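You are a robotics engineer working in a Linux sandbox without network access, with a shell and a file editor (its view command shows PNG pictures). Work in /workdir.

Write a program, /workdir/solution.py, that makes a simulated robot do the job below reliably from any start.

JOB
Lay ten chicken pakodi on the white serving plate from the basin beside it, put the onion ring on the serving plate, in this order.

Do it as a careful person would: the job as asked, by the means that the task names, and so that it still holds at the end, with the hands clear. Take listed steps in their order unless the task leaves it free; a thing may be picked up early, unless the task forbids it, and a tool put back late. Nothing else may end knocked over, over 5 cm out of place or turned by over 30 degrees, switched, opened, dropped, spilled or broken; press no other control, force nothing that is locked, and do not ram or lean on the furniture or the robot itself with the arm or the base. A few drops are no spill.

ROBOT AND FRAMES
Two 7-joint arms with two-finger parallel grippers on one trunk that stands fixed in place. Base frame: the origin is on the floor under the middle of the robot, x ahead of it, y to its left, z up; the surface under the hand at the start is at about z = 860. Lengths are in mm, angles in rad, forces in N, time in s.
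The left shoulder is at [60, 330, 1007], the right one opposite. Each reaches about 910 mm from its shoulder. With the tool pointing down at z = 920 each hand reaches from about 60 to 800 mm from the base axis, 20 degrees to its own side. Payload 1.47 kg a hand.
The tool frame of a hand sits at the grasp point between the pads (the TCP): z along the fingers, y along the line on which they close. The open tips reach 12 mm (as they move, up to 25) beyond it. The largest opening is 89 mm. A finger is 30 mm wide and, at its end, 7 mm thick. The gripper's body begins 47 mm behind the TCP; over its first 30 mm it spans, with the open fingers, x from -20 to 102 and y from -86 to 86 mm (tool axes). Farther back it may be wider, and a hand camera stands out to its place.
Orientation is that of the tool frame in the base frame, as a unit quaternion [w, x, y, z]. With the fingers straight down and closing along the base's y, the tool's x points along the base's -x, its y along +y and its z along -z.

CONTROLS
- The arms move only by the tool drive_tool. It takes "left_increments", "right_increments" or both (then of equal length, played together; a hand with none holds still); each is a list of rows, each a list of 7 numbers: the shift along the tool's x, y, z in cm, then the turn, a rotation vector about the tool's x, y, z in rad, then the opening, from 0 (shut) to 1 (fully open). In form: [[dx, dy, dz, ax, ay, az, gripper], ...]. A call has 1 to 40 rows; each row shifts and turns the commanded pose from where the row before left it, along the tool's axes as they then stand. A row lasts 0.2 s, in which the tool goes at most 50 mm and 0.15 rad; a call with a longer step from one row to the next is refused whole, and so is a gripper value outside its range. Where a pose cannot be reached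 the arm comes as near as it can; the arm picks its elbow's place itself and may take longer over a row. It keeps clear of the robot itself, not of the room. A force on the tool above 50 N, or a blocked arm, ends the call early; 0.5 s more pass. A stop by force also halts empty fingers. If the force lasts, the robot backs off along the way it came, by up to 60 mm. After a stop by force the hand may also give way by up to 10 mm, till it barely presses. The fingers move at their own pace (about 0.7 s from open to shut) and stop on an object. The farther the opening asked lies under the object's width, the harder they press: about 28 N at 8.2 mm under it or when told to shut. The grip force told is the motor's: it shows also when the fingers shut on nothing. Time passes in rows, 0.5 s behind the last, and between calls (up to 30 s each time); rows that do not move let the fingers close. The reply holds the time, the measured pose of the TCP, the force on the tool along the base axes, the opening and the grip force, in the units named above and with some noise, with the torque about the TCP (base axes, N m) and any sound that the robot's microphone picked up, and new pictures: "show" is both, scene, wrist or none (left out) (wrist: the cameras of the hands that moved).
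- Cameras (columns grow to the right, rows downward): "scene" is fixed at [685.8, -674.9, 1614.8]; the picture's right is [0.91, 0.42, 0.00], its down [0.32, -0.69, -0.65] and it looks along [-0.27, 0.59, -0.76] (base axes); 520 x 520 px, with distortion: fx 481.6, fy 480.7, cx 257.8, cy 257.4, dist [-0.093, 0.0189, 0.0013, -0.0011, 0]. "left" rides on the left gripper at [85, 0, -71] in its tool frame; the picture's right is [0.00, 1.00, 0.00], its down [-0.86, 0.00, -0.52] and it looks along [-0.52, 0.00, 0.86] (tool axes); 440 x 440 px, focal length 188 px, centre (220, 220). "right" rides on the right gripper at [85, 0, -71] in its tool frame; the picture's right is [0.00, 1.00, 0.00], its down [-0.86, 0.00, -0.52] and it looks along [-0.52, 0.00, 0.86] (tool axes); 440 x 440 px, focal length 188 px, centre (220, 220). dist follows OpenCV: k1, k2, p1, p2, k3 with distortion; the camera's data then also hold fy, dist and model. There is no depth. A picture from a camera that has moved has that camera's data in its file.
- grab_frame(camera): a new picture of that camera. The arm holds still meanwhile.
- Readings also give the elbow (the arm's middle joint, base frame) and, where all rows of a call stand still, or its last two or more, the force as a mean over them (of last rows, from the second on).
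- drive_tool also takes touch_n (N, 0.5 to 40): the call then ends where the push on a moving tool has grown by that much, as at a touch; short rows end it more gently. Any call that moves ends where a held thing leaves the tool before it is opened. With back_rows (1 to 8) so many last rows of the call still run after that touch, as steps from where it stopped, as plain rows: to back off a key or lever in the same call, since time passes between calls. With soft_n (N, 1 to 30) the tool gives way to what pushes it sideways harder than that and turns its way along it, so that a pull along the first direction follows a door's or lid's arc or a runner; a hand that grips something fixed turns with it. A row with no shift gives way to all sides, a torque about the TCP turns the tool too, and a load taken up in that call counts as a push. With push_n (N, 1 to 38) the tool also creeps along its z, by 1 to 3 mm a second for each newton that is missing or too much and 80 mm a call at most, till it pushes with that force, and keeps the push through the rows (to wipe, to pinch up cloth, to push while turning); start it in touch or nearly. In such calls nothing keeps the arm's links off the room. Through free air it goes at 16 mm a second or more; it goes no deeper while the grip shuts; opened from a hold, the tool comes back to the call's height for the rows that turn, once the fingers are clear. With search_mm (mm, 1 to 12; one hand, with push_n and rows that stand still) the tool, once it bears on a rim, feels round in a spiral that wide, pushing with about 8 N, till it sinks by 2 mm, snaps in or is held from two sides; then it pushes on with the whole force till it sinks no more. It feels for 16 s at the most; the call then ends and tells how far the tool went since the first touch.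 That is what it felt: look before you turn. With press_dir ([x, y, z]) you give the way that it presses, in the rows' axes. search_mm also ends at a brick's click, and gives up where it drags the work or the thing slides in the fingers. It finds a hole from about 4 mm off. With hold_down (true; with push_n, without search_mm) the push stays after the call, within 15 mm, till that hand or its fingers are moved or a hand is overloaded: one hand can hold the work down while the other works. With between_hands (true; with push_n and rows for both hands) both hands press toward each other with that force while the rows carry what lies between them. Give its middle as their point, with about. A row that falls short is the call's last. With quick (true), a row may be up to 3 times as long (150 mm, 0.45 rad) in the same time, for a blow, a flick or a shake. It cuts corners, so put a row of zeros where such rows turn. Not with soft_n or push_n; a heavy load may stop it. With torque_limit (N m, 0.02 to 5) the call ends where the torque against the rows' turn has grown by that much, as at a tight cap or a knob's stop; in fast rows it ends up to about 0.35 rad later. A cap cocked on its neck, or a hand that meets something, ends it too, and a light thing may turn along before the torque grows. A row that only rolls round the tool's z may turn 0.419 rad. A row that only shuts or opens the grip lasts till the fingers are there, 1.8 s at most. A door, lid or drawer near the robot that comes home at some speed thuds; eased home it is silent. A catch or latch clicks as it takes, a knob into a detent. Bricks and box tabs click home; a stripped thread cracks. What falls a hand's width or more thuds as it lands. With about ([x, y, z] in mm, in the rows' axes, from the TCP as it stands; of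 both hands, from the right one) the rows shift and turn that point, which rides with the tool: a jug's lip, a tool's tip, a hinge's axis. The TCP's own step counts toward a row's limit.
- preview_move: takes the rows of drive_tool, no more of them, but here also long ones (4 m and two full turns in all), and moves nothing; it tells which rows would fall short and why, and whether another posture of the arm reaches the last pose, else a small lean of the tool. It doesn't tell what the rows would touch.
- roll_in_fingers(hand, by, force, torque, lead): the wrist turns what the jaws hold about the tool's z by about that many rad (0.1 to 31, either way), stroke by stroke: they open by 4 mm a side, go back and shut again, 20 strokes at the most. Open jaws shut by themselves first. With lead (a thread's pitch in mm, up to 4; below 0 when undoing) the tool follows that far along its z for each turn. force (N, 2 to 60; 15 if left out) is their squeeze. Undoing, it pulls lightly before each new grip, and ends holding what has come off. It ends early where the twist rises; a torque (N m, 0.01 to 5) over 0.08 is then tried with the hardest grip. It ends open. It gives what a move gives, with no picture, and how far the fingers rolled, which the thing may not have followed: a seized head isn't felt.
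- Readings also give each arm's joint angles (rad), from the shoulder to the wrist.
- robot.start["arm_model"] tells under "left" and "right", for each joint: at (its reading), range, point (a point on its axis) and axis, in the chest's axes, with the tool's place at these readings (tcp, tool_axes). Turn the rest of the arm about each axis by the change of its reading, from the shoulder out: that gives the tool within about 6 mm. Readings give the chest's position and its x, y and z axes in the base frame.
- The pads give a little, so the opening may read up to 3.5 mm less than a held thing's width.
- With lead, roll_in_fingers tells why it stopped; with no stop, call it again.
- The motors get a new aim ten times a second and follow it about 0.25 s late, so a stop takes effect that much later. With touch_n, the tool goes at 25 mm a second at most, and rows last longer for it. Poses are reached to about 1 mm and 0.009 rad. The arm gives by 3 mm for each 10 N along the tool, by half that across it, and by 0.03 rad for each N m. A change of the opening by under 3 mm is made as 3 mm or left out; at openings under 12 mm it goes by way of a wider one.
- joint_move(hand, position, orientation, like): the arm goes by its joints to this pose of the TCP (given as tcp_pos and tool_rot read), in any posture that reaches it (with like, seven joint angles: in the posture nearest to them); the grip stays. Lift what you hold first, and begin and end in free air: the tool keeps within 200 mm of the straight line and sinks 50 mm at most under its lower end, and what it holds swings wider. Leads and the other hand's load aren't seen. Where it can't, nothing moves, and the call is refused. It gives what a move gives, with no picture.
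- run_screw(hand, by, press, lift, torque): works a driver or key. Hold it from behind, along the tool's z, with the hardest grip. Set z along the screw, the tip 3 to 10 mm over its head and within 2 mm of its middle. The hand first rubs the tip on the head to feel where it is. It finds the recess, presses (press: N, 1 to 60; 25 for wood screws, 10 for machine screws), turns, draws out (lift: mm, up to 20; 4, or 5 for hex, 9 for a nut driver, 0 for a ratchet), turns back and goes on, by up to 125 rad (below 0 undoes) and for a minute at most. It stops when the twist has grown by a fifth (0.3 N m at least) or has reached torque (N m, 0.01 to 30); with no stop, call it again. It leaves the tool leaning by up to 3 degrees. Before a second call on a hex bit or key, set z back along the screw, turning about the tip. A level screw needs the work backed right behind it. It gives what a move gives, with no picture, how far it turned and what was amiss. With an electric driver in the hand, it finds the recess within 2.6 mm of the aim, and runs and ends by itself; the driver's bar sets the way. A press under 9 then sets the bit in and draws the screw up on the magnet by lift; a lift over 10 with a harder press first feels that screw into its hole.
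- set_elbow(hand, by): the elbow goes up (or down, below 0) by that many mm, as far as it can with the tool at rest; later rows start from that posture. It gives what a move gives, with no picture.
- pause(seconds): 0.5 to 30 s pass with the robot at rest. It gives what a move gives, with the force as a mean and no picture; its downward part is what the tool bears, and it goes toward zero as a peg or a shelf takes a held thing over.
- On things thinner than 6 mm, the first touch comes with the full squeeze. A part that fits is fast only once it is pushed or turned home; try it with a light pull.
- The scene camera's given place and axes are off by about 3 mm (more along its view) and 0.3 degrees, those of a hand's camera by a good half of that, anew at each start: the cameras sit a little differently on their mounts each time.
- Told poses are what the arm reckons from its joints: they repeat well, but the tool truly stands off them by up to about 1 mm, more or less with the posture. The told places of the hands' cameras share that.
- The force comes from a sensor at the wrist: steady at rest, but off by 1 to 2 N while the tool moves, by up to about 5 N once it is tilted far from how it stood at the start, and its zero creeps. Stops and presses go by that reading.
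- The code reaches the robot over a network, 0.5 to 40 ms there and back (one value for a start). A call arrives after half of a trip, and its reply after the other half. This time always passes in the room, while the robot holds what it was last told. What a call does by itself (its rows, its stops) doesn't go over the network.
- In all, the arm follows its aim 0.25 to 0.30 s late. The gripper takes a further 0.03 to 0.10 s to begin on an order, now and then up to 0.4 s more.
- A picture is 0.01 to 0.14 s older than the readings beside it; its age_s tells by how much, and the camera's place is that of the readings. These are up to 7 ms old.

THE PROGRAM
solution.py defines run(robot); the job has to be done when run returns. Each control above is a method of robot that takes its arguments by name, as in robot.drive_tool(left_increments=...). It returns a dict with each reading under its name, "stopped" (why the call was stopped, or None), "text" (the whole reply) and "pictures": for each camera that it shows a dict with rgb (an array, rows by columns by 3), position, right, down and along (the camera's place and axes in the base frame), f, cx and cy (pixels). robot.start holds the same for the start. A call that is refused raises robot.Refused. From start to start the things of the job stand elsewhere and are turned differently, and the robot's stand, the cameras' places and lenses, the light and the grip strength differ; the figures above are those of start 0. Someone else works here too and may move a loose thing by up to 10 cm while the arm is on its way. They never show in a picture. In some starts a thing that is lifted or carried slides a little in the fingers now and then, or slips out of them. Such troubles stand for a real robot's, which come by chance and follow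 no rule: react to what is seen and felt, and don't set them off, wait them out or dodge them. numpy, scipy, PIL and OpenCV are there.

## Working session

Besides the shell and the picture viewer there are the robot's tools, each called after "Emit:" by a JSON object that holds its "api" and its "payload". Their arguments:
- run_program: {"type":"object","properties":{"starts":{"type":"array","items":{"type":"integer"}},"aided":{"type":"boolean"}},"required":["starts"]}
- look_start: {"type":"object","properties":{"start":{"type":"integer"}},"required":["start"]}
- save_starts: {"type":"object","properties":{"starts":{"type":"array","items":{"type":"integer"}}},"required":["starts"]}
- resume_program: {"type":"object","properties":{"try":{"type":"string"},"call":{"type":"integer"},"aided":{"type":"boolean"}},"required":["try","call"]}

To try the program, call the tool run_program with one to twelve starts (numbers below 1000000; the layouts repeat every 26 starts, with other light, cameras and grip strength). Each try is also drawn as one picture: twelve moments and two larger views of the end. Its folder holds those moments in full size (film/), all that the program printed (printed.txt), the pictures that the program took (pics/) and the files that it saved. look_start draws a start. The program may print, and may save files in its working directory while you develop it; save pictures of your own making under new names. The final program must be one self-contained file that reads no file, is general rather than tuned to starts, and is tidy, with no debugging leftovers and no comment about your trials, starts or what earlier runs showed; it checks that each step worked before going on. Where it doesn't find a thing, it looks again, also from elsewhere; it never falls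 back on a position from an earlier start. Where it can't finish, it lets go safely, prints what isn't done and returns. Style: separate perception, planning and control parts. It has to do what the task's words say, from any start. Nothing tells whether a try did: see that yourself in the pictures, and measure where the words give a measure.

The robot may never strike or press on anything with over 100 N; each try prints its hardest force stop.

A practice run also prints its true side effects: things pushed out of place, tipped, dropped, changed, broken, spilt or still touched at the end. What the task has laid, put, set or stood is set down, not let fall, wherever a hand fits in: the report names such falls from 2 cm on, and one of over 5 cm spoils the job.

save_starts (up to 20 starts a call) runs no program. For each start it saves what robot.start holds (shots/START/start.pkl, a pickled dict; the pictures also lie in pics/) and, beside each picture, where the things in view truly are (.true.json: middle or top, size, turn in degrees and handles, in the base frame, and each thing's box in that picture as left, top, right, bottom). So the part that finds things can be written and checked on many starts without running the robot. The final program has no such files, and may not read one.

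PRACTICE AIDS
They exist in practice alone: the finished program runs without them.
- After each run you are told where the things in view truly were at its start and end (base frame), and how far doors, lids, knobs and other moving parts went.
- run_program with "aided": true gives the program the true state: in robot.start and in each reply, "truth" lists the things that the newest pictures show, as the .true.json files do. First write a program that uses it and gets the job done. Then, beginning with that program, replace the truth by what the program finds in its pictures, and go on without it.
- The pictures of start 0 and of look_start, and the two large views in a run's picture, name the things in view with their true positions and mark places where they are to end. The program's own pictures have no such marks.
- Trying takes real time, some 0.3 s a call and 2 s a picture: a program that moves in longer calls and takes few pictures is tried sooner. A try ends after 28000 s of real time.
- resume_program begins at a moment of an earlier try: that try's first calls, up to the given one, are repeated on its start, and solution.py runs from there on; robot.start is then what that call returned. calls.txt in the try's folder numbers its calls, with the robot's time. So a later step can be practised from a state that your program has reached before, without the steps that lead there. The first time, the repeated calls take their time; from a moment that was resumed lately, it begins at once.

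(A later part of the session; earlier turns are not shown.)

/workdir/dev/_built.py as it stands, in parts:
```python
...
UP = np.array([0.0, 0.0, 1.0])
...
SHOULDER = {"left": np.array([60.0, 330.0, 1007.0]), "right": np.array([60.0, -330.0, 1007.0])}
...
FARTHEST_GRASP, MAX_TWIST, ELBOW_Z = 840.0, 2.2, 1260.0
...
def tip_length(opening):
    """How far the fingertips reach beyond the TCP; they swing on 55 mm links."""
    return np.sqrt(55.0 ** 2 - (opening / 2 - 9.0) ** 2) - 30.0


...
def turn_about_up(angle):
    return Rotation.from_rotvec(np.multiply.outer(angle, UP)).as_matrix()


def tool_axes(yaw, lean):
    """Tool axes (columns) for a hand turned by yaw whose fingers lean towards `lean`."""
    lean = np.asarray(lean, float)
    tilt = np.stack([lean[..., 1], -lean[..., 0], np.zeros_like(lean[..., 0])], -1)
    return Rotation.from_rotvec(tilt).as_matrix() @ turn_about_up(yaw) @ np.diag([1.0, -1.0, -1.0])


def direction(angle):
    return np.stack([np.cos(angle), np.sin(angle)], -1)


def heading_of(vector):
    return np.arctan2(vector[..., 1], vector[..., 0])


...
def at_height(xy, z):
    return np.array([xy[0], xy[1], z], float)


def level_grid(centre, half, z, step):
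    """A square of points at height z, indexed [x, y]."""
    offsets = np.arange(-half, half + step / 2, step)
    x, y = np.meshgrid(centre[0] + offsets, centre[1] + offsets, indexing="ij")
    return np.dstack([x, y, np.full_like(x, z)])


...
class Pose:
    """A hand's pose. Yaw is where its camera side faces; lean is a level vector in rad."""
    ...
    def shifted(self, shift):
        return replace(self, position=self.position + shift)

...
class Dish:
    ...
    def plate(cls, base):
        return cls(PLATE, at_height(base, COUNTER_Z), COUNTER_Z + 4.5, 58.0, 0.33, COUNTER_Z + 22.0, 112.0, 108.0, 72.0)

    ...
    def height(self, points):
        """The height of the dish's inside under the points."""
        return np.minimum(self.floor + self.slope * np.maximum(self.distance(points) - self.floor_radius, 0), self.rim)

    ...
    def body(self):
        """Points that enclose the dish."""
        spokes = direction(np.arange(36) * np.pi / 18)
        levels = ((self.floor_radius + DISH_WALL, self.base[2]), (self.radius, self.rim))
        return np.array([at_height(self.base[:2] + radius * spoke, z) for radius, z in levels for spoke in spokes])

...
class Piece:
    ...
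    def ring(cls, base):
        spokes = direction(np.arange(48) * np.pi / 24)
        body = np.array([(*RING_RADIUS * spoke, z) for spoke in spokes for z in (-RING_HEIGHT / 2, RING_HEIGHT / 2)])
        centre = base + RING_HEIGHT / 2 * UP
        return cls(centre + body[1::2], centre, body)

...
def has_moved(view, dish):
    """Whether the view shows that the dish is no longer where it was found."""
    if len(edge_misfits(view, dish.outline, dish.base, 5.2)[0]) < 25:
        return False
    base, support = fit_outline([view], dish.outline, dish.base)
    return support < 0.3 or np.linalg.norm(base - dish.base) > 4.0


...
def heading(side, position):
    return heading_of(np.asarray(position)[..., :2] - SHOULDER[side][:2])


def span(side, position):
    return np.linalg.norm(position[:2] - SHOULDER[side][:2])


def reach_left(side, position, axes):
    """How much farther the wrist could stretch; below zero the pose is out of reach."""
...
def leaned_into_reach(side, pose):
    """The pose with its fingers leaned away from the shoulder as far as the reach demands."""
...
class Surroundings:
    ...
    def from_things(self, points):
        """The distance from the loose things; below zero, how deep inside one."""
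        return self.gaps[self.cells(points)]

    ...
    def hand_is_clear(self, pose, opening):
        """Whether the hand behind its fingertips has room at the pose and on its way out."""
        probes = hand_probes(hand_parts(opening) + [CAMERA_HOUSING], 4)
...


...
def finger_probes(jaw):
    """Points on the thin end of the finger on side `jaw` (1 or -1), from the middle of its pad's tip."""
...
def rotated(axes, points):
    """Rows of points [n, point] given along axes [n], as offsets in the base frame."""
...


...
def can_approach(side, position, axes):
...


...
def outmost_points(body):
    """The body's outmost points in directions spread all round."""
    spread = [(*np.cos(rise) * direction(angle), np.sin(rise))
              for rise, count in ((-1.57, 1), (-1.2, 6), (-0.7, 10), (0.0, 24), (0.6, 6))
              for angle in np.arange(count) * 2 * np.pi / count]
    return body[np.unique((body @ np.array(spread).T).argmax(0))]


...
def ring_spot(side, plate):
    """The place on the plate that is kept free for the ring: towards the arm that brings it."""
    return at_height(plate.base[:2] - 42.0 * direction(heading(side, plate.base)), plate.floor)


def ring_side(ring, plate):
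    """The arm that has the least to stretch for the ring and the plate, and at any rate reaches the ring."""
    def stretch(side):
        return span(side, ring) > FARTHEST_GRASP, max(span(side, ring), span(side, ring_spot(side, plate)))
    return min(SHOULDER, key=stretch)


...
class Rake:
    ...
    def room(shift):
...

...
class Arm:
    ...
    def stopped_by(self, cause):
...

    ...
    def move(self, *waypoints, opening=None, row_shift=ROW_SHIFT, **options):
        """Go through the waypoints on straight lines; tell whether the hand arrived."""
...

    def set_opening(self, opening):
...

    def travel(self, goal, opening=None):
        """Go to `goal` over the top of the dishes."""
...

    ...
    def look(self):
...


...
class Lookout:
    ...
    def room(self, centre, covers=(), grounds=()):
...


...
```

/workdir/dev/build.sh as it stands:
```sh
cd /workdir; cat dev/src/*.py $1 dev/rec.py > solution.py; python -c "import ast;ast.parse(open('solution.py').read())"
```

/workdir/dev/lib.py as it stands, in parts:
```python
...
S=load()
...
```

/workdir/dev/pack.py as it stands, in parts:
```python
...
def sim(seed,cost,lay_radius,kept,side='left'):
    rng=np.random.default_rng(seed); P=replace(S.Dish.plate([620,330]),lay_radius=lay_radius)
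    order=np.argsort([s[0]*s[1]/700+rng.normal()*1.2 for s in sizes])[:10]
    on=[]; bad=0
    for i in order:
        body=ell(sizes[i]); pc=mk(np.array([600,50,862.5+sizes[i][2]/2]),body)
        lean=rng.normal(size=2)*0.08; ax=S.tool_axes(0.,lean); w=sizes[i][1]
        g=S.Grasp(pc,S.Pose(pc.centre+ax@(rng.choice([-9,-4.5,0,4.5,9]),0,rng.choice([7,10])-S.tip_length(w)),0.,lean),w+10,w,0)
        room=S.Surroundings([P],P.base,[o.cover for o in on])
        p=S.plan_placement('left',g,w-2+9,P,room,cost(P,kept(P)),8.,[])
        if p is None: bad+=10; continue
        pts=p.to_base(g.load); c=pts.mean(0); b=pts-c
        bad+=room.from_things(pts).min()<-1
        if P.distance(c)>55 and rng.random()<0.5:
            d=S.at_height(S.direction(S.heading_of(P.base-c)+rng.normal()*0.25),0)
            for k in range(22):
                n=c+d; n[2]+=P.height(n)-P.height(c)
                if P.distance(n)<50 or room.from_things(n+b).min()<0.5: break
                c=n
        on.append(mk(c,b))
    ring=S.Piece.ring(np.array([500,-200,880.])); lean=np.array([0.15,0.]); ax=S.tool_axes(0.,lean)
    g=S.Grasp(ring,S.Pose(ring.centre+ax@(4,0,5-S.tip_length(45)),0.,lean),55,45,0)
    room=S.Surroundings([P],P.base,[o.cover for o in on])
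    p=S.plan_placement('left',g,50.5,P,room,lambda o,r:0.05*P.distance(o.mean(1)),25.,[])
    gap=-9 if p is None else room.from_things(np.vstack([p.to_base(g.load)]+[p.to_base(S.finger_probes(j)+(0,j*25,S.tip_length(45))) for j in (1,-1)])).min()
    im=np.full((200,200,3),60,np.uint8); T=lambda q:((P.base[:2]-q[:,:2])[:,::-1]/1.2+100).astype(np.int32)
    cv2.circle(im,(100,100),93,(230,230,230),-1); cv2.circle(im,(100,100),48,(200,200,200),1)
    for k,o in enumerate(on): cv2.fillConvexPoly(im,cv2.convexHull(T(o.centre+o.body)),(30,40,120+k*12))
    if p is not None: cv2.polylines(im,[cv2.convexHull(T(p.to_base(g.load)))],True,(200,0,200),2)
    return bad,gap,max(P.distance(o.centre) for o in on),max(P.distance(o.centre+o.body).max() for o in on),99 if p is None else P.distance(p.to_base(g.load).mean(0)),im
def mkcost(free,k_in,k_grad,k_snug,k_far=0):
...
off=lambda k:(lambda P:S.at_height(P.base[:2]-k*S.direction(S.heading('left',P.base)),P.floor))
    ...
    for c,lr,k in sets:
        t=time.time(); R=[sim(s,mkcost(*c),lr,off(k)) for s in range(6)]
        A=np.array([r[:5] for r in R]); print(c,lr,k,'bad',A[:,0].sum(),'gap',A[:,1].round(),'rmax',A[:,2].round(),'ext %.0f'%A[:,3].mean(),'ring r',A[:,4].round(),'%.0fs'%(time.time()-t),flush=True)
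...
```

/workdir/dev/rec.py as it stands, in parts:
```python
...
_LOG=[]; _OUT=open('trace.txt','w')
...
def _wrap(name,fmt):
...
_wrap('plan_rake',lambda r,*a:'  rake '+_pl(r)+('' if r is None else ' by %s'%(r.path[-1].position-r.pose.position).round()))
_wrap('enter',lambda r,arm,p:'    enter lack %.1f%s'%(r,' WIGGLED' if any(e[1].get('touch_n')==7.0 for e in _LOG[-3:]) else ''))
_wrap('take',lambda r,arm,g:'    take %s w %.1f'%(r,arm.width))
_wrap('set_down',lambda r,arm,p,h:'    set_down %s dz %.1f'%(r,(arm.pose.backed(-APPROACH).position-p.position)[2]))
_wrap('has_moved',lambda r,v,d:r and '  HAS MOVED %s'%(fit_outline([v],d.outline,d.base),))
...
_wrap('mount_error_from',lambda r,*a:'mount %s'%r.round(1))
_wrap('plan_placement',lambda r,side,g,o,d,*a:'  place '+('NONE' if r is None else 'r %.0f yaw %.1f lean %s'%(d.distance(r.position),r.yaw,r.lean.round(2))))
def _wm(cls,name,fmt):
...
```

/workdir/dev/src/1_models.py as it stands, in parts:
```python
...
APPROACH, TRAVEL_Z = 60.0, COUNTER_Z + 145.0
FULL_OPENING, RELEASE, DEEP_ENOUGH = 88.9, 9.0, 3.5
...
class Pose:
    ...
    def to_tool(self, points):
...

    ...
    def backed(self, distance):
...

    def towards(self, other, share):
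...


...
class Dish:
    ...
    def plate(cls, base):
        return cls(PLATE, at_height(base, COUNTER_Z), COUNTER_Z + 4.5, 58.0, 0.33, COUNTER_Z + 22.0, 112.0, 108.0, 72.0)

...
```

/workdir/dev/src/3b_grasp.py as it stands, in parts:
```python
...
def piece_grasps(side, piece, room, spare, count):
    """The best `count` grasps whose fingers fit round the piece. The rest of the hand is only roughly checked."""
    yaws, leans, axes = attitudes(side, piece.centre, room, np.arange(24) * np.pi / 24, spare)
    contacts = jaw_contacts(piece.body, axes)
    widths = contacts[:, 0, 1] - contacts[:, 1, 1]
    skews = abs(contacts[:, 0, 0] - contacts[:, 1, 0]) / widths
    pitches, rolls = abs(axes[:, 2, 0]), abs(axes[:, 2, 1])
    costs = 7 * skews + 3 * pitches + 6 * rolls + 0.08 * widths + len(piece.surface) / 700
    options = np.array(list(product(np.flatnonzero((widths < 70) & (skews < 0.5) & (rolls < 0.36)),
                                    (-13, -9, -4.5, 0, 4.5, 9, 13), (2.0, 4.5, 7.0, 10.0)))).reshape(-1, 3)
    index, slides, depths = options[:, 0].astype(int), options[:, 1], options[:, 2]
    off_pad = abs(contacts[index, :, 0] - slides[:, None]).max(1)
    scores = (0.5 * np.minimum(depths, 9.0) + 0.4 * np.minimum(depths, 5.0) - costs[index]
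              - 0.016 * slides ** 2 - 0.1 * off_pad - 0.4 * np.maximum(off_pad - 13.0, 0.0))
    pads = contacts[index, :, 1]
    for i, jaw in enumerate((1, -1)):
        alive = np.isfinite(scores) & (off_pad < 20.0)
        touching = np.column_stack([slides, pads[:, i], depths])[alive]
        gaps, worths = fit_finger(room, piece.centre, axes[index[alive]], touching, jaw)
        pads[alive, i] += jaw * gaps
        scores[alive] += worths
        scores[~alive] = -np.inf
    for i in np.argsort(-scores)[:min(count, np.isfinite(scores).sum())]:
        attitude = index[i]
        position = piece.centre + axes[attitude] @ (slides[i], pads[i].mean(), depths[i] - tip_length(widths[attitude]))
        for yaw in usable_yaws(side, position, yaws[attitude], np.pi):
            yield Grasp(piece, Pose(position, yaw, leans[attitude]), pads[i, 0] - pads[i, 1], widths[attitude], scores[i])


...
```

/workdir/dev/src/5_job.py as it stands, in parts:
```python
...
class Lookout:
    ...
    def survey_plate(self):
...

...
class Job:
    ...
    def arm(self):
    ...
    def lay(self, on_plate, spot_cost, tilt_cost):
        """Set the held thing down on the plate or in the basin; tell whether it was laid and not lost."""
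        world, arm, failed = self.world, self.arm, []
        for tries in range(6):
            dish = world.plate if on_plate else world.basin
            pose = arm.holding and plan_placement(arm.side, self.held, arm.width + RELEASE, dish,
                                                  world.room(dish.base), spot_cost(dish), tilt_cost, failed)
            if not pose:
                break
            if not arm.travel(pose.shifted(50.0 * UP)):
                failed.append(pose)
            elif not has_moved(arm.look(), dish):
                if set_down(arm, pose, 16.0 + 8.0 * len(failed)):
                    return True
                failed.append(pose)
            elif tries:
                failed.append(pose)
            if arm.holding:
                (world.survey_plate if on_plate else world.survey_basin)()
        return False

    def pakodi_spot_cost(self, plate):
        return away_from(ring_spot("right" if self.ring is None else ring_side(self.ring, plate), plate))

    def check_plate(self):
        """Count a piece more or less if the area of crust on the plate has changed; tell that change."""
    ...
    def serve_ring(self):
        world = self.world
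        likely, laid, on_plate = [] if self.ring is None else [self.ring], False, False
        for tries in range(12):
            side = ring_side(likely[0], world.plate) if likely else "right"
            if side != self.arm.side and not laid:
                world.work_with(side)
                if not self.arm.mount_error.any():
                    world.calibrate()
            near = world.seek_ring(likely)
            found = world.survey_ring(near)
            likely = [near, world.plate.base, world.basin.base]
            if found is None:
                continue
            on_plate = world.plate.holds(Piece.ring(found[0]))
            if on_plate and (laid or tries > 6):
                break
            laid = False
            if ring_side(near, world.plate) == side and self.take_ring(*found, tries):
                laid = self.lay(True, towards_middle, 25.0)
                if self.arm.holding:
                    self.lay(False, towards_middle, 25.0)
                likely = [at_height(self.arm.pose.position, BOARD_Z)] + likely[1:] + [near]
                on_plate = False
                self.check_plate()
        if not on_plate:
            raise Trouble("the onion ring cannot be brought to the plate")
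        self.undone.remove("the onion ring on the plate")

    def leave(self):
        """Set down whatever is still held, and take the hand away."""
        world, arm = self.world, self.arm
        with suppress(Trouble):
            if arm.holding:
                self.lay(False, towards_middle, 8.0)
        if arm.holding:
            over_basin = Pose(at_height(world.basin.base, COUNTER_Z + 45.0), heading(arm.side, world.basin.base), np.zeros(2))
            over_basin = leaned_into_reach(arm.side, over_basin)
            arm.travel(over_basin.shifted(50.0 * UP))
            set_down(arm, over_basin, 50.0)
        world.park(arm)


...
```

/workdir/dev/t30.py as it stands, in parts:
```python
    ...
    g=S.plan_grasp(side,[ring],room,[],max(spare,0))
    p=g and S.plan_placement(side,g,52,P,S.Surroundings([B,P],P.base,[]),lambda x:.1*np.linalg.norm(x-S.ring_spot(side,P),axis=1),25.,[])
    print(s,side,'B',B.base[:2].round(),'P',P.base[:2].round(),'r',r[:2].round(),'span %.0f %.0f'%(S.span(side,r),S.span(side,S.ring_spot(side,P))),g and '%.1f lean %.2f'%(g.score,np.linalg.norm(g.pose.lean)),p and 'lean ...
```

```bash
cd /workdir && cat > dev/src/3c_place.py <<'E'
@dataclass(frozen=True)
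class Placement:
    """At `pose` the load touches the dish; neighbours may stop it up to `perch` higher."""
    pose: Pose
    perch: float


def outmost_points(body):
    """The body's outmost points in directions spread all round."""
    spread = [(*np.cos(rise) * direction(angle), np.sin(rise))
              for rise, count in ((-1.57, 1), (-1.2, 6), (-0.7, 10), (0.0, 24), (0.6, 6))
              for angle in np.arange(count) * 2 * np.pi / count]
    return body[np.unique((body @ np.array(spread).T).argmax(0))]


def plan_placement(side, grasp, opening, dish, room, spot_cost, tilt_cost, failed):
    """Where to set the held thing down: on a free part of the dish, else where it is least crowded.

    Poses like the `failed` ones are left out.
    """
    middle = (grasp.load.max(0) + grasp.load.min(0)) / 2
    load = outmost_points((grasp.load - middle) @ grasp.pose.axes.T) @ grasp.pose.axes
    fingers = np.vstack([finger_probes(jaw) + (0, jaw * opening / 2, tip_length(grasp.width)) for jaw in (1, -1)])
    probes = np.vstack([load, fingers - middle])
    spots = level_grid(dish.base, dish.pile_radius, dish.floor + 8.0, 4.0).reshape(-1, 3)
    spots = spots[(dish.distance(spots) < dish.lay_radius) & (room.from_things(spots) > 4.0)]
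    facing = heading(side, dish.base)
    options = np.array(list(product(range(len(spots)), facing + np.linspace(-2.0, 2.0, 21)))).reshape(-1, 2)
    spots, yaws = spots[options[:, 0].astype(int)], options[:, 1]
    outward = (spots - dish.base)[:, :2] / np.maximum(dish.distance(spots), 1.0)[:, None]
    on_slope = np.clip((dish.distance(spots) - dish.floor_radius) / 28.0 + 0.5, 0.0, 1.0)
    ideal = (turn_about_up(yaws - grasp.pose.yaw)[:, :2, :2] @ grasp.pose.lean
             + (min(dish.slope, 0.33) * on_slope)[:, None] * outward)
    found = []
    for share, stretch in ((1.0, 0.0), (0.5, 0.0), (0.7, 0.2), (0.0, 0.15)):
        leans = share * ideal + stretch * direction(facing)
        axes = tool_axes(yaws, leans)
        points = spots[:, None] + rotated(axes, probes)
        needed = dish.height(points) - points[..., 2]
        rise = needed.max(1)
        points[..., 2] += rise[:, None]
        positions = spots + np.outer(rise, UP) - axes @ middle
        distances = room.from_things(points)
        gaps, nearest = distances.min(1), distances[:, :len(load)].min(1)
        fall = rise - needed[:, :len(load)].max(1)
        overhang = dish.distance(points[:, :len(load)]).max(1) - dish.pile_radius
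        costs = (spot_cost(points[:, :len(load)]) + tilt_cost * np.linalg.norm(leans - ideal, axis=1) + 0.4 * fall
                 - K[0] * np.minimum(gaps, K[1]) - 2.0 * np.minimum(gaps, K[2]) + K[3] * np.clip(nearest, 0.0, 25.0)
                 + 0.25 * np.maximum(overhang + K[4], 0.0) + 0.25 * abs(yaws - facing)
                 + 8.0 * np.maximum(np.linalg.norm(leans, axis=1) - 0.45, 0.0))
        fits = ((fall < 10.0) & (overhang < -4.0)
                & can_approach(side, positions + 20 * UP, axes) & (reach_left(side, positions, axes) > 0))
        for old in failed:
            fits &= (np.linalg.norm(positions - old.position, axis=1) > 15.0) | (abs(yaws - old.yaw) > 0.7)
        perches = np.clip(-4.0 * gaps, 0.0, 28.0)
        found += [(costs[i], Placement(Pose(positions[i], yaws[i], leans[i]), perches[i]))
                  for i in np.flatnonzero(fits)[np.argsort(costs[fits])][:300]]
    for _, placement in sorted(found, key=itemgetter(0)):
        if room.hand_is_clear(placement.pose.shifted(placement.perch * UP), opening):
            return placement
    return None


def ring_spot(side, plate):
    """The place on the plate that is kept free for the ring: towards the arm that brings it."""
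    return at_height(plate.base[:2] - 42.0 * direction(heading(side, plate.base)), plate.floor)


def ring_side(ring, plate):
    """The arm that has the least to stretch for the ring and the plate, and at any rate reaches the ring."""
    def stretch(side):
        return span(side, ring) > FARTHEST_GRASP, max(span(side, ring), span(side, ring_spot(side, plate)))
    return min(SHOULDER, key=stretch)


def away_from(kept_free, plate):
    """A cost for outlines that fills the plate from the side opposite the place that is kept free."""
    far_side = plate.base[:2] + 70.0 * direction(heading_of(plate.base - kept_free))

    def cost(outlines):
        distance = np.linalg.norm(outlines[..., :2] - kept_free[:2], axis=-1).min(1)
        return (K[5] * np.linalg.norm(outlines[..., :2].mean(1) - far_side, axis=1)
                + K[6] * np.maximum(K[7] - distance, 0.0))
    return cost


def towards_middle(dish):
    def cost(outlines):
        distance = dish.distance(outlines.mean(1))
        return 0.05 * distance + 0.6 * np.maximum(distance - 48.0, 0.0)
    return cost


E
python - <<'E'
p='/workdir/dev/pack.py'; s=open(p).read()
s=s.replace("p=S.plan_placement('left',g,w-2+9,P,room,cost(P,kept(P)),8.,[])","p=S.plan_placement('left',g,w-2+9,P,room,S.away_from(kept(P),P),8.,[]); p=p and p.pose")
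s=s.replace("lambda o,r:0.05*P.distance(o.mean(1)),25.,[])","S.towards_middle(P),25.,[]); p=p and p.pose")
s=s.replace("bad+=room.from_things(pts).min()<-1","bad+=room.from_things(pts).min()<-2.5")
s=s.replace("R=[sim(s,mkcost(*c),lr,off(k)) for s in range(6)]","S.K=c; R=[sim(s,None,lr,off(k)) for s in range(6)]")
open(p,'w').write(s)
E
(python dev/pack.py "[((.5,3,1,.15,18,.05,.6,32),80,42),((.5,3,1,.1,14,.08,.6,32),80,42),((.3,2,0,.15,14,.06,.6,34),80,42)]" dev/o1.png &
python dev/pack.py "[((.3,2,0,.1,14,.1,.4,32),80,42),((.3,2,0,.2,14,.04,1,32),80,35),((.3,2,0,.1,18,.12,.8,32),80,42)]" dev/o2.png; wait) ; python -c "
import cv2,numpy as np
cv2.imwrite('dev/o.png',np.vstack([cv2.imread('dev/o1.png'),cv2.imread('dev/o2.png')]))"
```

```text
(0.5, 3, 1, 0.15, 18, 0.05, 0.6, 32) 80 42 bad 2.0 gap [  1.   1.   1. -12.  -5. -10.] rmax [79. 79. 79. 79. 74. 78.] ext 98 ring r [44. 20. 49. 23. 36. 53.] 86s
(0.3, 2, 0, 0.1, 14, 0.1, 0.4, 32) 80 42 bad 0.0 gap [-0.  1.  1. -5. -0.  2.] rmax [79. 77. 79. 79. 79. 80.] ext 99 ring r [37. 20. 45. 27. 48. 36.] 89s
(0.5, 3, 1, 0.1, 14, 0.08, 0.6, 32) 80 42 bad 1.0 gap [-2. -4. -2. -7. -1.  3.] rmax [79. 79. 80. 79. 79. 79.] ext 99 ring r [41. 76. 36. 44. 37. 44.] 85s
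(0.3, 2, 0, 0.2, 14, 0.04, 1, 32) 80 35 bad 1.0 gap [ 1.  1.  1. -5.  1. -1.] rmax [77. 80. 79. 78. 76. 78.] ext 100 ring r [ 6. 16. 25. 28. 13. 24.] 88s
(0.3, 2, 0, 0.15, 14, 0.06, 0.6, 34) 80 42 bad 0.0 gap [-1. -0.  1. -3.  1.  1.] rmax [79. 78. 79. 79. 80. 77.] ext 100 ring r [38. 20. 45. 44. 30. 46.] 85s
(0.3, 2, 0, 0.1, 18, 0.12, 0.8, 32) 80 42 bad 2.0 gap [ 2. -1.  1. -5. -3.  1.] rmax [76. 79. 77. 79. 79. 77.] ext 99 ring r [41. 20. 45. 36. 41. 48.] 83s
```

View /workdir/dev/o.png

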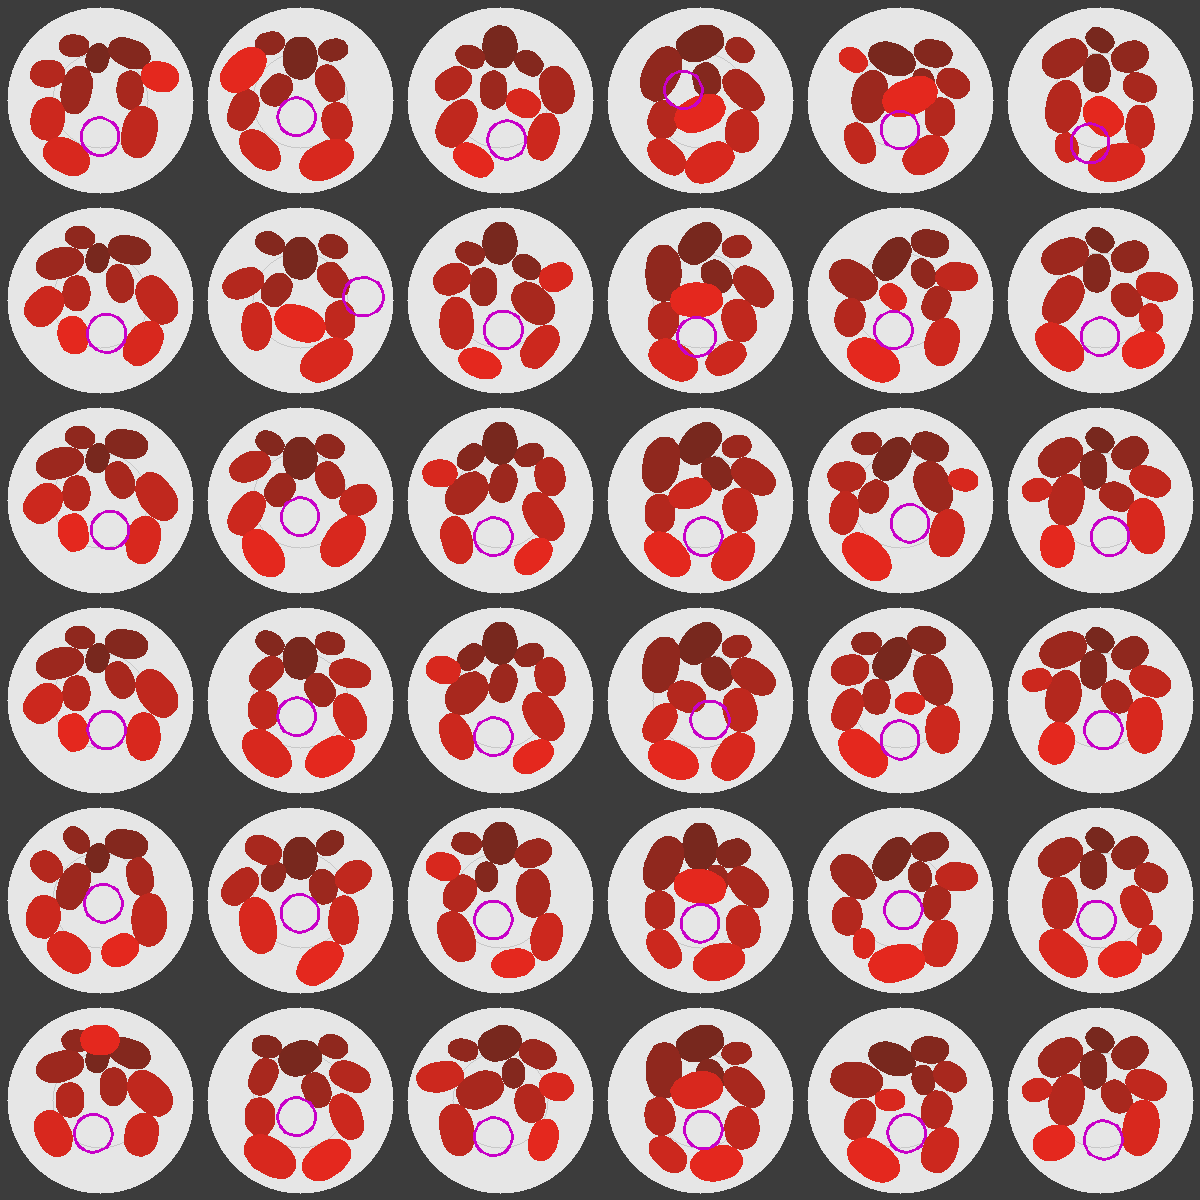

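```bash
cd /workdir && python - <<'E'
def sub(p,*pairs):
    s=open(p).read()
    for a,b in pairs:
        assert a in s,(p,a); s=s.replace(a,b)
    open(p,'w').write(s)
sub('dev/src/3c_place.py',
 ("- K[0] * np.minimum(gaps, K[1]) - 2.0 * np.minimum(gaps, K[2]) + K[3] * np.clip(nearest, 0.0, 25.0)","- 0.5 * np.minimum(gaps, 2.0) - 2.0 * np.minimum(gaps, 0.0) + 0.15 * np.clip(nearest, 0.0, 25.0)"),
 ("overhang + K[4]","overhang + 14.0"),
 ("""        return (K[5] * np.linalg.norm(outlines[..., :2].mean(1) - far_side, axis=1)
                + K[6] * np.maximum(K[7] - distance, 0.0))
""","""        return 0.06 * np.linalg.norm(outlines[..., :2].mean(1) - far_side, axis=1) + 0.6 * np.maximum(34 - distance, 0)
"""))
sub('dev/src/1_models.py',("112.0, 108.0, 72.0)","112.0, 108.0, 78.0)"))
sub('dev/src/3b_grasp.py',("costs = 7 * skews + 3 * pitches + 6 * rolls + 0.08 * widths + len(piece.surface) / 700",
 "steepness = np.maximum(np.linalg.norm(leans, axis=1) - 0.66, 0.0)\n    costs = 7 * skews + 3 * pitches + 6 * rolls + 6 * steepness + 0.08 * widths + len(piece.surface) / 700"))
sub('dev/src/5_job.py',
 ("""            pose = arm.holding and plan_placement(arm.side, self.held, arm.width + RELEASE, dish,
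                                                  world.room(dish.base), spot_cost(dish), tilt_cost, failed)
            if not pose:
                break
            if not arm.travel(pose.shifted(50.0 * UP)):
                failed.append(pose)
            elif not has_moved(arm.look(), dish):
                if set_down(arm, pose, 16.0 + 8.0 * len(failed)):
                    return True
                failed.append(pose)
            elif tries:
                failed.append(pose)
""","""            place = arm.holding and plan_placement(arm.side, self.held, arm.width + RELEASE, dish,
                                                   world.room(dish.base), spot_cost(dish), tilt_cost, failed)
            if not place:
                break
            if not arm.travel(place.pose.shifted(50.0 * UP)):
                failed.append(place.pose)
            elif not has_moved(arm.look(), dish):
                if set_down(arm, place, 14.0 + 8.0 * len(failed)):
                    return True
                failed.append(place.pose)
            elif tries:
                failed.append(place.pose)
"""),
 ("""return away_from(ring_spot("right" if self.ring is None else ring_side(self.ring, plate), plate))""",
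  """return away_from(ring_spot("right" if self.ring is None else ring_side(self.ring, plate), plate), plate)"""),
 ("""                on_plate = False
                self.check_plate()""","""                on_plate = False
                world.survey_plate()"""),
 ("set_down(arm, over_basin, 50.0)","set_down(arm, Placement(over_basin, 28.0), 22.0)"))
E
cat > dev/src/4b_skills.py <<'E'
def shoulder_aside(arm, here, across):
    """Move the hand in a small circle round `here`, so that a piece it rests against makes room."""
    circle = [here.shifted(across @ step) for step in ((0, 4), (3, 0), (0, -4), (-3, 0), (0, 0))]
    arm.move(*circle, row_shift=2.5, touch_n=6.0)


def enter(arm, pose):
    """Slide the fingers in from the pose's approach, feeling their way; tell how far short they stop."""
    def lack():
        return -pose.to_tool(arm.pose.position)[2]

    if arm.move(pose.backed(32.0), touch_n=3.0):
        arm.move(pose, row_shift=2.5, touch_n=3.5)
        for _ in range(2):
            if DEEP_ENOUGH < lack() < 18.0:
                here = pose.backed(lack() + 0.5)
                shoulder_aside(arm, here, pose.axes[:, :2])
                arm.move(here, pose, row_shift=2.0, touch_n=3.5)
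    return max(lack(), 0.0)


def withdraw(arm, distance):
    """Back out along the fingers."""
    arm.move(leaned_into_reach(arm.side, arm.pose.backed(max(distance, 0.0))), row_shift=14.0)


def take(arm, grasp):
    """Grip the piece and lift it; tell whether it was gripped. The hand is at the grasp's approach."""
    lack = enter(arm, grasp.pose)
    if lack < DEEP_ENOUGH:
        arm.set_opening(0.0)
        if 0.55 * grasp.width < arm.width < grasp.width + 6.0:
            arm.load = grasp.load
        else:
            arm.set_opening(grasp.opening)
    gripped = arm.holding
    withdraw(arm, APPROACH - lack)
    return gripped


def rake(arm, plan):
    """Draw a piece into the open. The hand is at the rake's approach."""
    lack = enter(arm, plan.pose)
    if lack < max(plan.hooked - 4.0, DEEP_ENOUGH):
        arm.move(*(pose.backed(lack) for pose in plan.path), row_shift=3.0, touch_n=3.0)
        arm.move(arm.pose.towards(plan.pose, 0.1))
    withdraw(arm, APPROACH - lack)


def set_down(arm, place, leeway):
    """Lower the load and let go once it rests, at most `leeway` higher than planned; tell whether it did."""
    pose, lowest = place.pose, place.pose.shifted(-14.0 * UP)

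    def height():
        return arm.pose.position[2] - pose.position[2]

    if arm.move(pose.shifted((18.0 + place.perch) * UP), row_shift=4.0, touch_n=1.5):
        arm.move(lowest, row_shift=1.0, touch_n=1.5)
    for _ in range(2):
        if arm.holding and 5.0 < height() < 24.0:
            here = pose.shifted((height() + 0.5) * UP)
            shoulder_aside(arm, here, turn_about_up(pose.yaw)[:, :2])
            if arm.holding:
                arm.move(here, lowest, row_shift=1.0, touch_n=1.5)
    rests = arm.holding and height() < (place.perch + leeway if arm.stopped_by("force") else -10.0)
    if rests:
        arm.set_opening(arm.width + RELEASE)
        arm.load = None
    withdraw(arm, APPROACH)
    return rests


E
python - <<'E'
p='/workdir/dev/rec.py'; s=open(p).read()
s=s.replace("""' WIGGLED' if any(e[1].get('touch_n')==7.0 for e in _LOG[-3:]) else ''))""","""''))
_wrap('shoulder_aside',lambda r,arm,*a:'    WIGGLED')""")
s=s.replace("(arm.pose.backed(-APPROACH).position-p.position)[2]","(arm.pose.backed(-APPROACH).position-p.pose.position)[2]")
s=s.replace("'r %.0f yaw %.1f lean %s'%(d.distance(r.position),r.yaw,r.lean.round(2))","'r %.0f yaw %.1f lean %s perch %.0f'%(d.distance(r.pose.position),r.pose.yaw,r.pose.lean.round(2),r.perch)")
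open(p,'w').write(s)
p='/workdir/dev/t30.py'; s=open(p).read()
s=s.replace("lambda x:.1*np.linalg.norm(x-S.ring_spot(side,P),axis=1),25.,[])","S.towards_middle(P),25.,[]); p=p and p.pose").replace("'B',B.base[:2].round(),'P',P.base[:2].round(),'r',r[:2].round(),","").replace(", 'Bspan %.0f Pspan %.0f'%(S.span('left',B.base),S.span('left',P.base)))",",'r %.0f'%P.distance(p.backed(-20).position),end=' | ')")
open(p,'w').write(s)
E
sh dev/build.sh && python dev/t30.py
```

```text
0 right span 495 726 8.1 lean 0.13 lean 0.15 r 45 | 1 right span 466 766 6.3 lean 0.26 lean 0.38 r 16 | 2 left span 756 523 6.3 lean 0.26 lean 0.26 r 4 | 3 right span 460 805 4.5 lean 0.40 lean 0.48 r 32 | 4 right span 378 724 8.2 lean 0.13 lean 0.15 r 43 | 5 left span 720 528 6.4 lean 0.26 lean 0.26 r 4 | 6 left span 789 574 4.6 lean 0.40 lean 0.40 r 8 | 7 right span 370 751 6.4 lean 0.26 lean 0.26 r 33 | 8 left span 788 528 4.6 lean 0.40 lean 0.40 r 8 | 9 left span 791 523 4.1 lean 0.53 lean 0.53 r 12 | 10 right span 455 779 4.6 lean 0.40 lean 0.40 r 27 | 11 right span 439 759 6.3 lean 0.26 lean 0.38 r 11 | 12 left span 745 547 6.4 lean 0.26 lean 0.26 r 4 | 13 left span 796 518 3.6 lean 0.53 lean 0.53 r 7 | 14 left span 722 516 6.3 lean 0.26 lean 0.26 r 4 | 15 right span 423 763 6.3 lean 0.26 lean 0.38 r 13 | 16 left span 799 516 2.9 lean 0.53 lean 0.53 r 11 | 17 left span 794 560 3.9 lean 0.53 lean 0.53 r 12 | 18 right span 418 793 4.7 lean 0.40 lean 0.48 r 21 | 19 left span 699 516 8.2 lean 0.13 lean 0.13 r 5 | 20 left span 744 588 6.4 lean 0.26 lean 0.26 r 4 | 21 left span 704 523 8.1 lean 0.13 lean 0.13 r 0 | 22 left span 771 535 4.7 lean 0.40 lean 0.40 r 8 | 23 left span 779 517 4.6 lean 0.40 lean 0.40 r 8 | 24 left span 772 571 4.6 lean 0.40 lean 0.40 r 8 | 25 left span 759 538 4.6 lean 0.40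 lean 0.40 r 8 | 
```

Emit:
{"api": "run_program", "payload": {"starts": [1,3,16,5,10,22], "aided": true}}

```text
start 1: the program did not end by itself; ended at 554 s after 364 calls; force stops 0; side effects: none; picture: runs/015_start1/film.png
truly, at the start (base frame, mm): serving plate middle [670.0, 200.0, 871.0], turned -90.0 degrees; chicken pakodi middle [698.0, -115.0, 877.0], turned 43.0 degrees; chicken pakodi middle [641.0, -34.0, 875.0], turned -157.0 degrees; chicken pakodi middle [590.0, -106.0, 875.0], turned -50.0 degrees; chicken pakodi middle [673.0, -60.0, 876.0], turned 155.0 degrees; chicken pakodi middle [592.0, -40.0, 876.0], turned -117.0 degrees; chicken pakodi middle [643.0, -116.0, 873.0], turned -9.0 degrees; chicken pakodi middle [629.0, -8.0, 885.0], turned -156.0 degrees; chicken pakodi middle [601.0, -140.0, 879.0], turned 1.0 degrees; chicken pakodi middle [676.0, -94.0, 883.0], turned 55.0 degrees; chicken pakodi middle [617.0, -99.0, 875.0], turned 61.0 degrees; chicken pakodi middle [669.0, -149.0, 880.0], turned 21.0 degrees; chicken pakodi middle [695.0, -35.0, 883.0], turned 135.0 degrees; onion ring middle [514.0, -416.0, 887.0], turned -87.0 degrees; onion slice middle [562.0, -311.0, 882.0], turned -131.0 degrees; onion slice middle [586.0, -342.0, 882.0], turned -91.0 degrees
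truly, at the end (base frame, mm): serving plate middle [667.0, 192.0, 871.0], turned -91.0 degrees; chicken pakodi middle [702.0, -117.0, 877.0], turned 43.0 degrees; chicken pakodi middle [650.0, -24.0, 875.0], turned -163.0 degrees; chicken pakodi middle [732.0, 214.0, 880.0], turned -26.0 degrees; chicken pakodi middle [740.0, 172.0, 884.0], turned 142.0 degrees; chicken pakodi middle [691.0, 187.0, 877.0], turned 26.0 degrees; chicken pakodi middle [667.0, 263.0, 878.0], turned 10.0 degrees; chicken pakodi middle [630.0, -4.0, 886.0], turned -160.0 degrees; chicken pakodi middle [705.0, 247.0, 881.0], turned 1.0 degrees; chicken pakodi middle [661.0, 215.0, 878.0], turned 166.0 degrees; chicken pakodi middle [669.0, -147.0, 879.0], turned 24.0 degrees; chicken pakodi middle [700.0, -35.0, 884.0], turned 123.0 degrees; onion ring middle [514.0, -416.0, 887.0], turned -87.0 degrees; pakodi basin middle [642.0, -77.0, 904.0], turned -88.0 degrees; onion slice middle [562.0, -311.0, 882.0], turned -131.0 degrees; middle table drawer middle [478.0, -80.0, 743.0], slid to 0.0 (shut 0.0, open 330.0)
truly, parts that move: middle table drawer slides from 0 (shut) to 330 (open) mm: 0 at the start, 0 to 0 on the way, 0 at the end; left table drawer slides from 0 (shut) to 330 (open) mm: 0 at the start, 0 to 0 on the way, 0 at the end

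start 3: the program ran to its end; ended at 737 s after 472 calls; force stops 0; side effects: none; picture: runs/015_start3/film.png
truly, at the start (base frame, mm): serving plate middle [620.0, 300.0, 871.0], turned -90.0 degrees; chicken pakodi middle [706.0, -13.0, 877.0], turned 39.0 degrees; chicken pakodi middle [655.0, 72.0, 875.0], turned -161.0 degrees; chicken pakodi middle [599.0, 4.0, 875.0], turned -54.0 degrees; chicken pakodi middle [684.0, 44.0, 876.0], turned 152.0 degrees; chicken pakodi middle [605.0, 69.0, 876.0], turned -121.0 degrees; chicken pakodi middle [651.0, -10.0, 873.0], turned -13.0 degrees; chicken pakodi middle [644.0, 99.0, 885.0], turned -160.0 degrees; chicken pakodi middle [607.0, -31.0, 879.0], turned -3.0 degrees; chicken pakodi middle [685.0, 10.0, 883.0], turned 51.0 degrees; chicken pakodi middle [626.0, 9.0, 875.0], turned 57.0 degrees; chicken pakodi middle [675.0, -44.0, 880.0], turned 17.0 degrees; chicken pakodi middle [708.0, 67.0, 883.0], turned 131.0 degrees; onion ring middle [517.0, -366.0, 887.0], turned -73.0 degrees; onion slice middle [539.0, -252.0, 882.0], turned -117.0 degrees; onion slice middle [570.0, -277.0, 882.0], turned -78.0 degrees
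truly, at the end (base frame, mm): serving plate middle [624.0, 297.0, 871.0], turned -88.0 degrees; chicken pakodi middle [649.0, 233.0, 883.0], turned 116.0 degrees; chicken pakodi middle [624.0, 317.0, 876.0], turned -130.0 degrees; chicken pakodi middle [629.0, 365.0, 880.0], turned 8.0 degrees; chicken pakodi middle [684.0, 250.0, 883.0], turned -147.0 degrees; chicken pakodi middle [691.0, 325.0, 882.0], turned -176.0 degrees; chicken pakodi middle [643.0, 291.0, 874.0], turned 95.0 degrees; chicken pakodi middle [592.0, 343.0, 883.0], turned -169.0 degrees; chicken pakodi middle [607.0, -28.0, 879.0], turned -4.0 degrees; chicken pakodi middle [673.0, 282.0, 880.0], turned 73.0 degrees; chicken pakodi middle [656.0, 348.0, 877.0], turned 115.0 degrees; chicken pakodi middle [675.0, -42.0, 879.0], turned 18.0 degrees; chicken pakodi middle [579.0, 296.0, 881.0], turned -123.0 degrees; onion ring middle [610.0, 258.0, 872.0], turned -22.0 degrees; onion slice middle [539.0, -252.0, 882.0], turned -117.0 degrees; onion slice middle [570.0, -277.0, 882.0], turned -78.0 degrees
truly, parts that move: middle table drawer slides from 0 (shut) to 330 (open) mm: 0 at the start, 0 to 0 on the way, 0 at the end
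real time 1593

start 16: the program ran to its end; ended at 796 s after 511 calls; force stops 0; side effects: none; picture: runs/015_start16/film.png
truly, at the start (base frame, mm): serving plate middle [620.0, 300.0, 871.0], turned -90.0 degrees; chicken pakodi middle [672.0, -26.0, 877.0], turned 38.0 degrees; chicken pakodi middle [622.0, 59.0, 875.0], turned -161.0 degrees; chicken pakodi middle [565.0, -8.0, 875.0], turned -54.0 degrees; chicken pakodi middle [651.0, 31.0, 876.0], turned 151.0 degrees; chicken pakodi middle [572.0, 58.0, 876.0], turned -122.0 degrees; chicken pakodi middle [618.0, -22.0, 873.0], turned -13.0 degrees; chicken pakodi middle [612.0, 87.0, 885.0], turned -161.0 degrees; chicken pakodi middle [573.0, -43.0, 879.0], turned -4.0 degrees; chicken pakodi middle [652.0, -3.0, 883.0], turned 51.0 degrees; chicken pakodi middle [592.0, -3.0, 875.0], turned 56.0 degrees; chicken pakodi middle [641.0, -57.0, 880.0], turned 16.0 degrees; chicken pakodi middle [676.0, 54.0, 883.0], turned 130.0 degrees; onion ring middle [513.0, -323.0, 887.0], turned -91.0 degrees; onion slice middle [567.0, -221.0, 882.0], turned -134.0 degrees; pakodi basin middle [619.0, 14.0, 904.0], turned -93.0 degrees
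truly, at the end (base frame, mm): serving plate middle [618.0, 298.0, 871.0], turned -90.0 degrees; chicken pakodi middle [651.0, 352.0, 881.0], turned 35.0 degrees; chicken pakodi middle [630.0, 234.0, 878.0], turned -135.0 degrees; chicken pakodi middle [678.0, 284.0, 878.0], turned -29.0 degrees; chicken pakodi middle [573.0, 322.0, 877.0], turned 112.0 degrees; chicken pakodi middle [679.0, 326.0, 881.0], turned -85.0 degrees; chicken pakodi middle [625.0, 272.0, 874.0], turned 8.0 degrees; chicken pakodi middle [601.0, 85.0, 882.0], turned -162.0 degrees; chicken pakodi middle [674.0, 256.0, 883.0], turned -160.0 degrees; chicken pakodi middle [612.0, 327.0, 879.0], turned 133.0 degrees; chicken pakodi middle [650.0, 294.0, 875.0], turned 64.0 degrees; chicken pakodi middle [610.0, 366.0, 882.0], turned 6.0 degrees; chicken pakodi middle [670.0, 55.0, 882.0], turned 128.0 degrees; onion ring middle [581.0, 269.0, 874.0], turned -88.0 degrees; onion slice middle [588.0, -303.0, 882.0], turned -2.0 degrees; small chopping board middle [592.0, -339.0, 870.0], turned -93.0 degrees
truly, parts that move: middle table drawer slides from 0 (shut) to 330 (open) mm: 0 at the start, 0 to 0 on the way, 0 at the end
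real time 1677

start 5: the program ran to its end; ended at 764 s after 489 calls; force stops 0; side effects: none; picture: runs/015_start5/film.png
truly, at the start (base frame, mm): serving plate middle [630.0, 404.0, 871.0], turned -88.0 degrees; chicken pakodi middle [683.0, 86.0, 877.0], turned 42.0 degrees; chicken pakodi middle [628.0, 168.0, 875.0], turned -158.0 degrees; chicken pakodi middle [575.0, 97.0, 875.0], turned -51.0 degrees; chicken pakodi middle [659.0, 142.0, 876.0], turned 155.0 degrees; chicken pakodi middle [578.0, 163.0, 876.0], turned -118.0 degrees; chicken pakodi middle [629.0, 86.0, 873.0], turned -9.0 degrees; chicken pakodi middle [615.0, 195.0, 885.0], turned -157.0 degrees; chicken pakodi middle [586.0, 63.0, 879.0], turned 0.0 degrees; chicken pakodi middle [662.0, 108.0, 883.0], turned 54.0 degrees; chicken pakodi middle [602.0, 104.0, 875.0], turned 60.0 degrees; chicken pakodi middle [654.0, 53.0, 880.0], turned 20.0 degrees; chicken pakodi middle [681.0, 166.0, 883.0], turned 134.0 degrees; onion ring middle [483.0, -247.0, 887.0], turned -95.0 degrees; onion slice middle [545.0, -150.0, 882.0], turned -139.0 degrees; onion slice middle [565.0, -184.0, 882.0], turned -99.0 degrees
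truly, at the end (base frame, mm): serving plate middle [631.0, 403.0, 871.0], turned -86.0 degrees; chicken pakodi middle [679.0, 81.0, 877.0], turned 61.0 degrees; chicken pakodi middle [697.0, 371.0, 881.0], turned 16.0 degrees; chicken pakodi middle [701.0, 403.0, 880.0], turned -8.0 degrees; chicken pakodi middle [664.0, 344.0, 881.0], turned 171.0 degrees; chicken pakodi middle [660.0, 389.0, 877.0], turned -148.0 degrees; chicken pakodi middle [647.0, 467.0, 877.0], turned -53.0 degrees; chicken pakodi middle [633.0, 434.0, 884.0], turned 166.0 degrees; chicken pakodi middle [679.0, 444.0, 880.0], turned -8.0 degrees; chicken pakodi middle [614.0, 356.0, 879.0], turned -146.0 degrees; chicken pakodi middle [675.0, 420.0, 878.0], turned 89.0 degrees; chicken pakodi middle [645.0, 56.0, 877.0], turned 17.0 degrees; chicken pakodi middle [577.0, 456.0, 890.0], turned -175.0 degrees; onion ring middle [591.0, 387.0, 872.0], turned -109.0 degrees; lemon middle [613.0, -394.0, 908.0]; small chopping board middle [561.0, -269.0, 870.0], turned -97.0 degrees
truly, parts that move: middle table drawer slides from 0 (shut) to 330 (open) mm: 0 at the start, 0 to 0 on the way, 0 at the end
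real time 1666

start 10: the program ran to its end; ended at 969 s after 644 calls; force stops 0; side effects: none; picture: runs/015_start10/film.png
truly, at the start (base frame, mm): serving plate middle [686.0, 204.0, 871.0], turned -86.0 degrees; chicken pakodi middle [718.0, -123.0, 877.0], turned 37.0 degrees; chicken pakodi middle [669.0, -37.0, 875.0], turned -163.0 degrees; chicken pakodi middle [611.0, -103.0, 875.0], turned -56.0 degrees; chicken pakodi middle [698.0, -66.0, 876.0], turned 150.0 degrees; chicken pakodi middle [619.0, -37.0, 876.0], turned -123.0 degrees; chicken pakodi middle [663.0, -118.0, 873.0], turned -14.0 degrees; chicken pakodi middle [659.0, -9.0, 885.0], turned -162.0 degrees; chicken pakodi middle [618.0, -138.0, 879.0], turned -5.0 degrees; chicken pakodi middle [698.0, -100.0, 883.0], turned 49.0 degrees; chicken pakodi middle [638.0, -98.0, 875.0], turned 55.0 degrees; chicken pakodi middle [685.0, -153.0, 880.0], turned 15.0 degrees; chicken pakodi middle [723.0, -43.0, 883.0], turned 129.0 degrees; onion ring middle [502.0, -422.0, 887.0], turned -108.0 degrees; onion slice middle [585.0, -341.0, 882.0], turned -152.0 degrees; onion slice middle [596.0, -380.0, 882.0], turned -113.0 degrees
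truly, at the end (base frame, mm): serving plate middle [684.0, 201.0, 871.0], turned -85.0 degrees; chicken pakodi middle [725.0, -127.0, 877.0], turned 49.0 degrees; chicken pakodi middle [704.0, 202.0, 876.0], turned -121.0 degrees; chicken pakodi middle [713.0, 256.0, 878.0], turned -12.0 degrees; chicken pakodi middle [723.0, 146.0, 880.0], turned -38.0 degrees; chicken pakodi middle [755.0, 206.0, 882.0], turned 179.0 degrees; chicken pakodi middle [732.0, 180.0, 873.0], turned -46.0 degrees; chicken pakodi middle [680.0, 265.0, 886.0], turned -175.0 degrees; chicken pakodi middle [624.0, -142.0, 878.0], turned -4.0 degrees; chicken pakodi middle [663.0, 233.0, 879.0], turned 142.0 degrees; chicken pakodi middle [730.0, 236.0, 876.0], turned 42.0 degrees; chicken pakodi middle [680.0, 135.0, 882.0], turned 24.0 degrees; chicken pakodi middle [620.0, 221.0, 887.0], turned 176.0 degrees; onion ring middle [657.0, 166.0, 872.0], turned 19.0 degrees; back burner knob middle [327.0, 645.0, 912.0], turned to 0.0 degrees (shut 0.0, open 150.0); onion slice middle [580.0, -426.0, 882.0], turned -20.0 degrees
truly, parts that move: middle table drawer slides from 0 (shut) to 330 (open) mm: 0 at the start, 0 to 0 on the way, 0 at the end; left table drawer slides from 0 (shut) to 330 (open) mm: 0 at the start, 0 to 0 on the way, 0 at the end; back burner knob turns from 0 (shut) to 150 (open) degrees: 0 at the start, 0 to 0 on the way, 0 at the end
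real time 2075

start 22: the program ran to its end; ended at 768 s after 475 calls; force stops 0; side effects: none; picture: runs/015_start22/film.png
truly, at the start (base frame, mm): serving plate middle [636.0, 330.0, 871.0], turned -64.0 degrees; chicken pakodi middle [703.0, -28.0, 877.0], turned 38.0 degrees; chicken pakodi middle [654.0, 58.0, 875.0], turned -162.0 degrees; chicken pakodi middle [596.0, -9.0, 875.0], turned -55.0 degrees; chicken pakodi middle [683.0, 29.0, 876.0], turned 150.0 degrees; chicken pakodi middle [603.0, 56.0, 876.0], turned -122.0 degrees; chicken pakodi middle [649.0, -23.0, 873.0], turned -14.0 degrees; chicken pakodi middle [643.0, 85.0, 885.0], turned -161.0 degrees; chicken pakodi middle [604.0, -44.0, 879.0], turned -4.0 degrees; chicken pakodi middle [683.0, -5.0, 883.0], turned 50.0 degrees; chicken pakodi middle [623.0, -4.0, 875.0], turned 56.0 degrees; chicken pakodi middle [671.0, -59.0, 880.0], turned 16.0 degrees; chicken pakodi middle [707.0, 52.0, 883.0], turned 130.0 degrees; onion ring middle [463.0, -334.0, 887.0], turned -101.0 degrees; onion slice middle [535.0, -243.0, 882.0], turned -145.0 degrees; onion slice middle [551.0, -280.0, 882.0], turned -105.0 degrees
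truly, at the end (base frame, mm): serving plate middle [640.0, 334.0, 871.0], turned -64.0 degrees; chicken pakodi middle [687.0, 277.0, 884.0], turned -30.0 degrees; chicken pakodi middle [695.0, 385.0, 882.0], turned 141.0 degrees; chicken pakodi middle [679.0, 360.0, 876.0], turned -17.0 degrees; chicken pakodi middle [648.0, 284.0, 877.0], turned 138.0 degrees; chicken pakodi middle [710.0, 334.0, 882.0], turned -161.0 degrees; chicken pakodi middle [658.0, 325.0, 873.0], turned -70.0 degrees; chicken pakodi middle [636.0, 399.0, 886.0], turned 46.0 degrees; chicken pakodi middle [603.0, -41.0, 879.0], turned -4.0 degrees; chicken pakodi middle [634.0, 359.0, 879.0], turned -177.0 degrees; chicken pakodi middle [677.0, 305.0, 876.0], turned 79.0 degrees; chicken pakodi middle [668.0, -52.0, 877.0], turned 20.0 degrees; chicken pakodi middle [595.0, 281.0, 888.0], turned 171.0 degrees; onion ring middle [600.0, 324.0, 872.0], turned 28.0 degrees; onion slice middle [541.0, -328.0, 882.0], turned -12.0 degrees; small chopping board middle [539.0, -364.0, 870.0], turned -103.0 degrees
truly, parts that move: middle table drawer slides from 0 (shut) to 330 (open) mm: 0 at the start, 0 to 0 on the way, 0 at the end
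real time 1663
```

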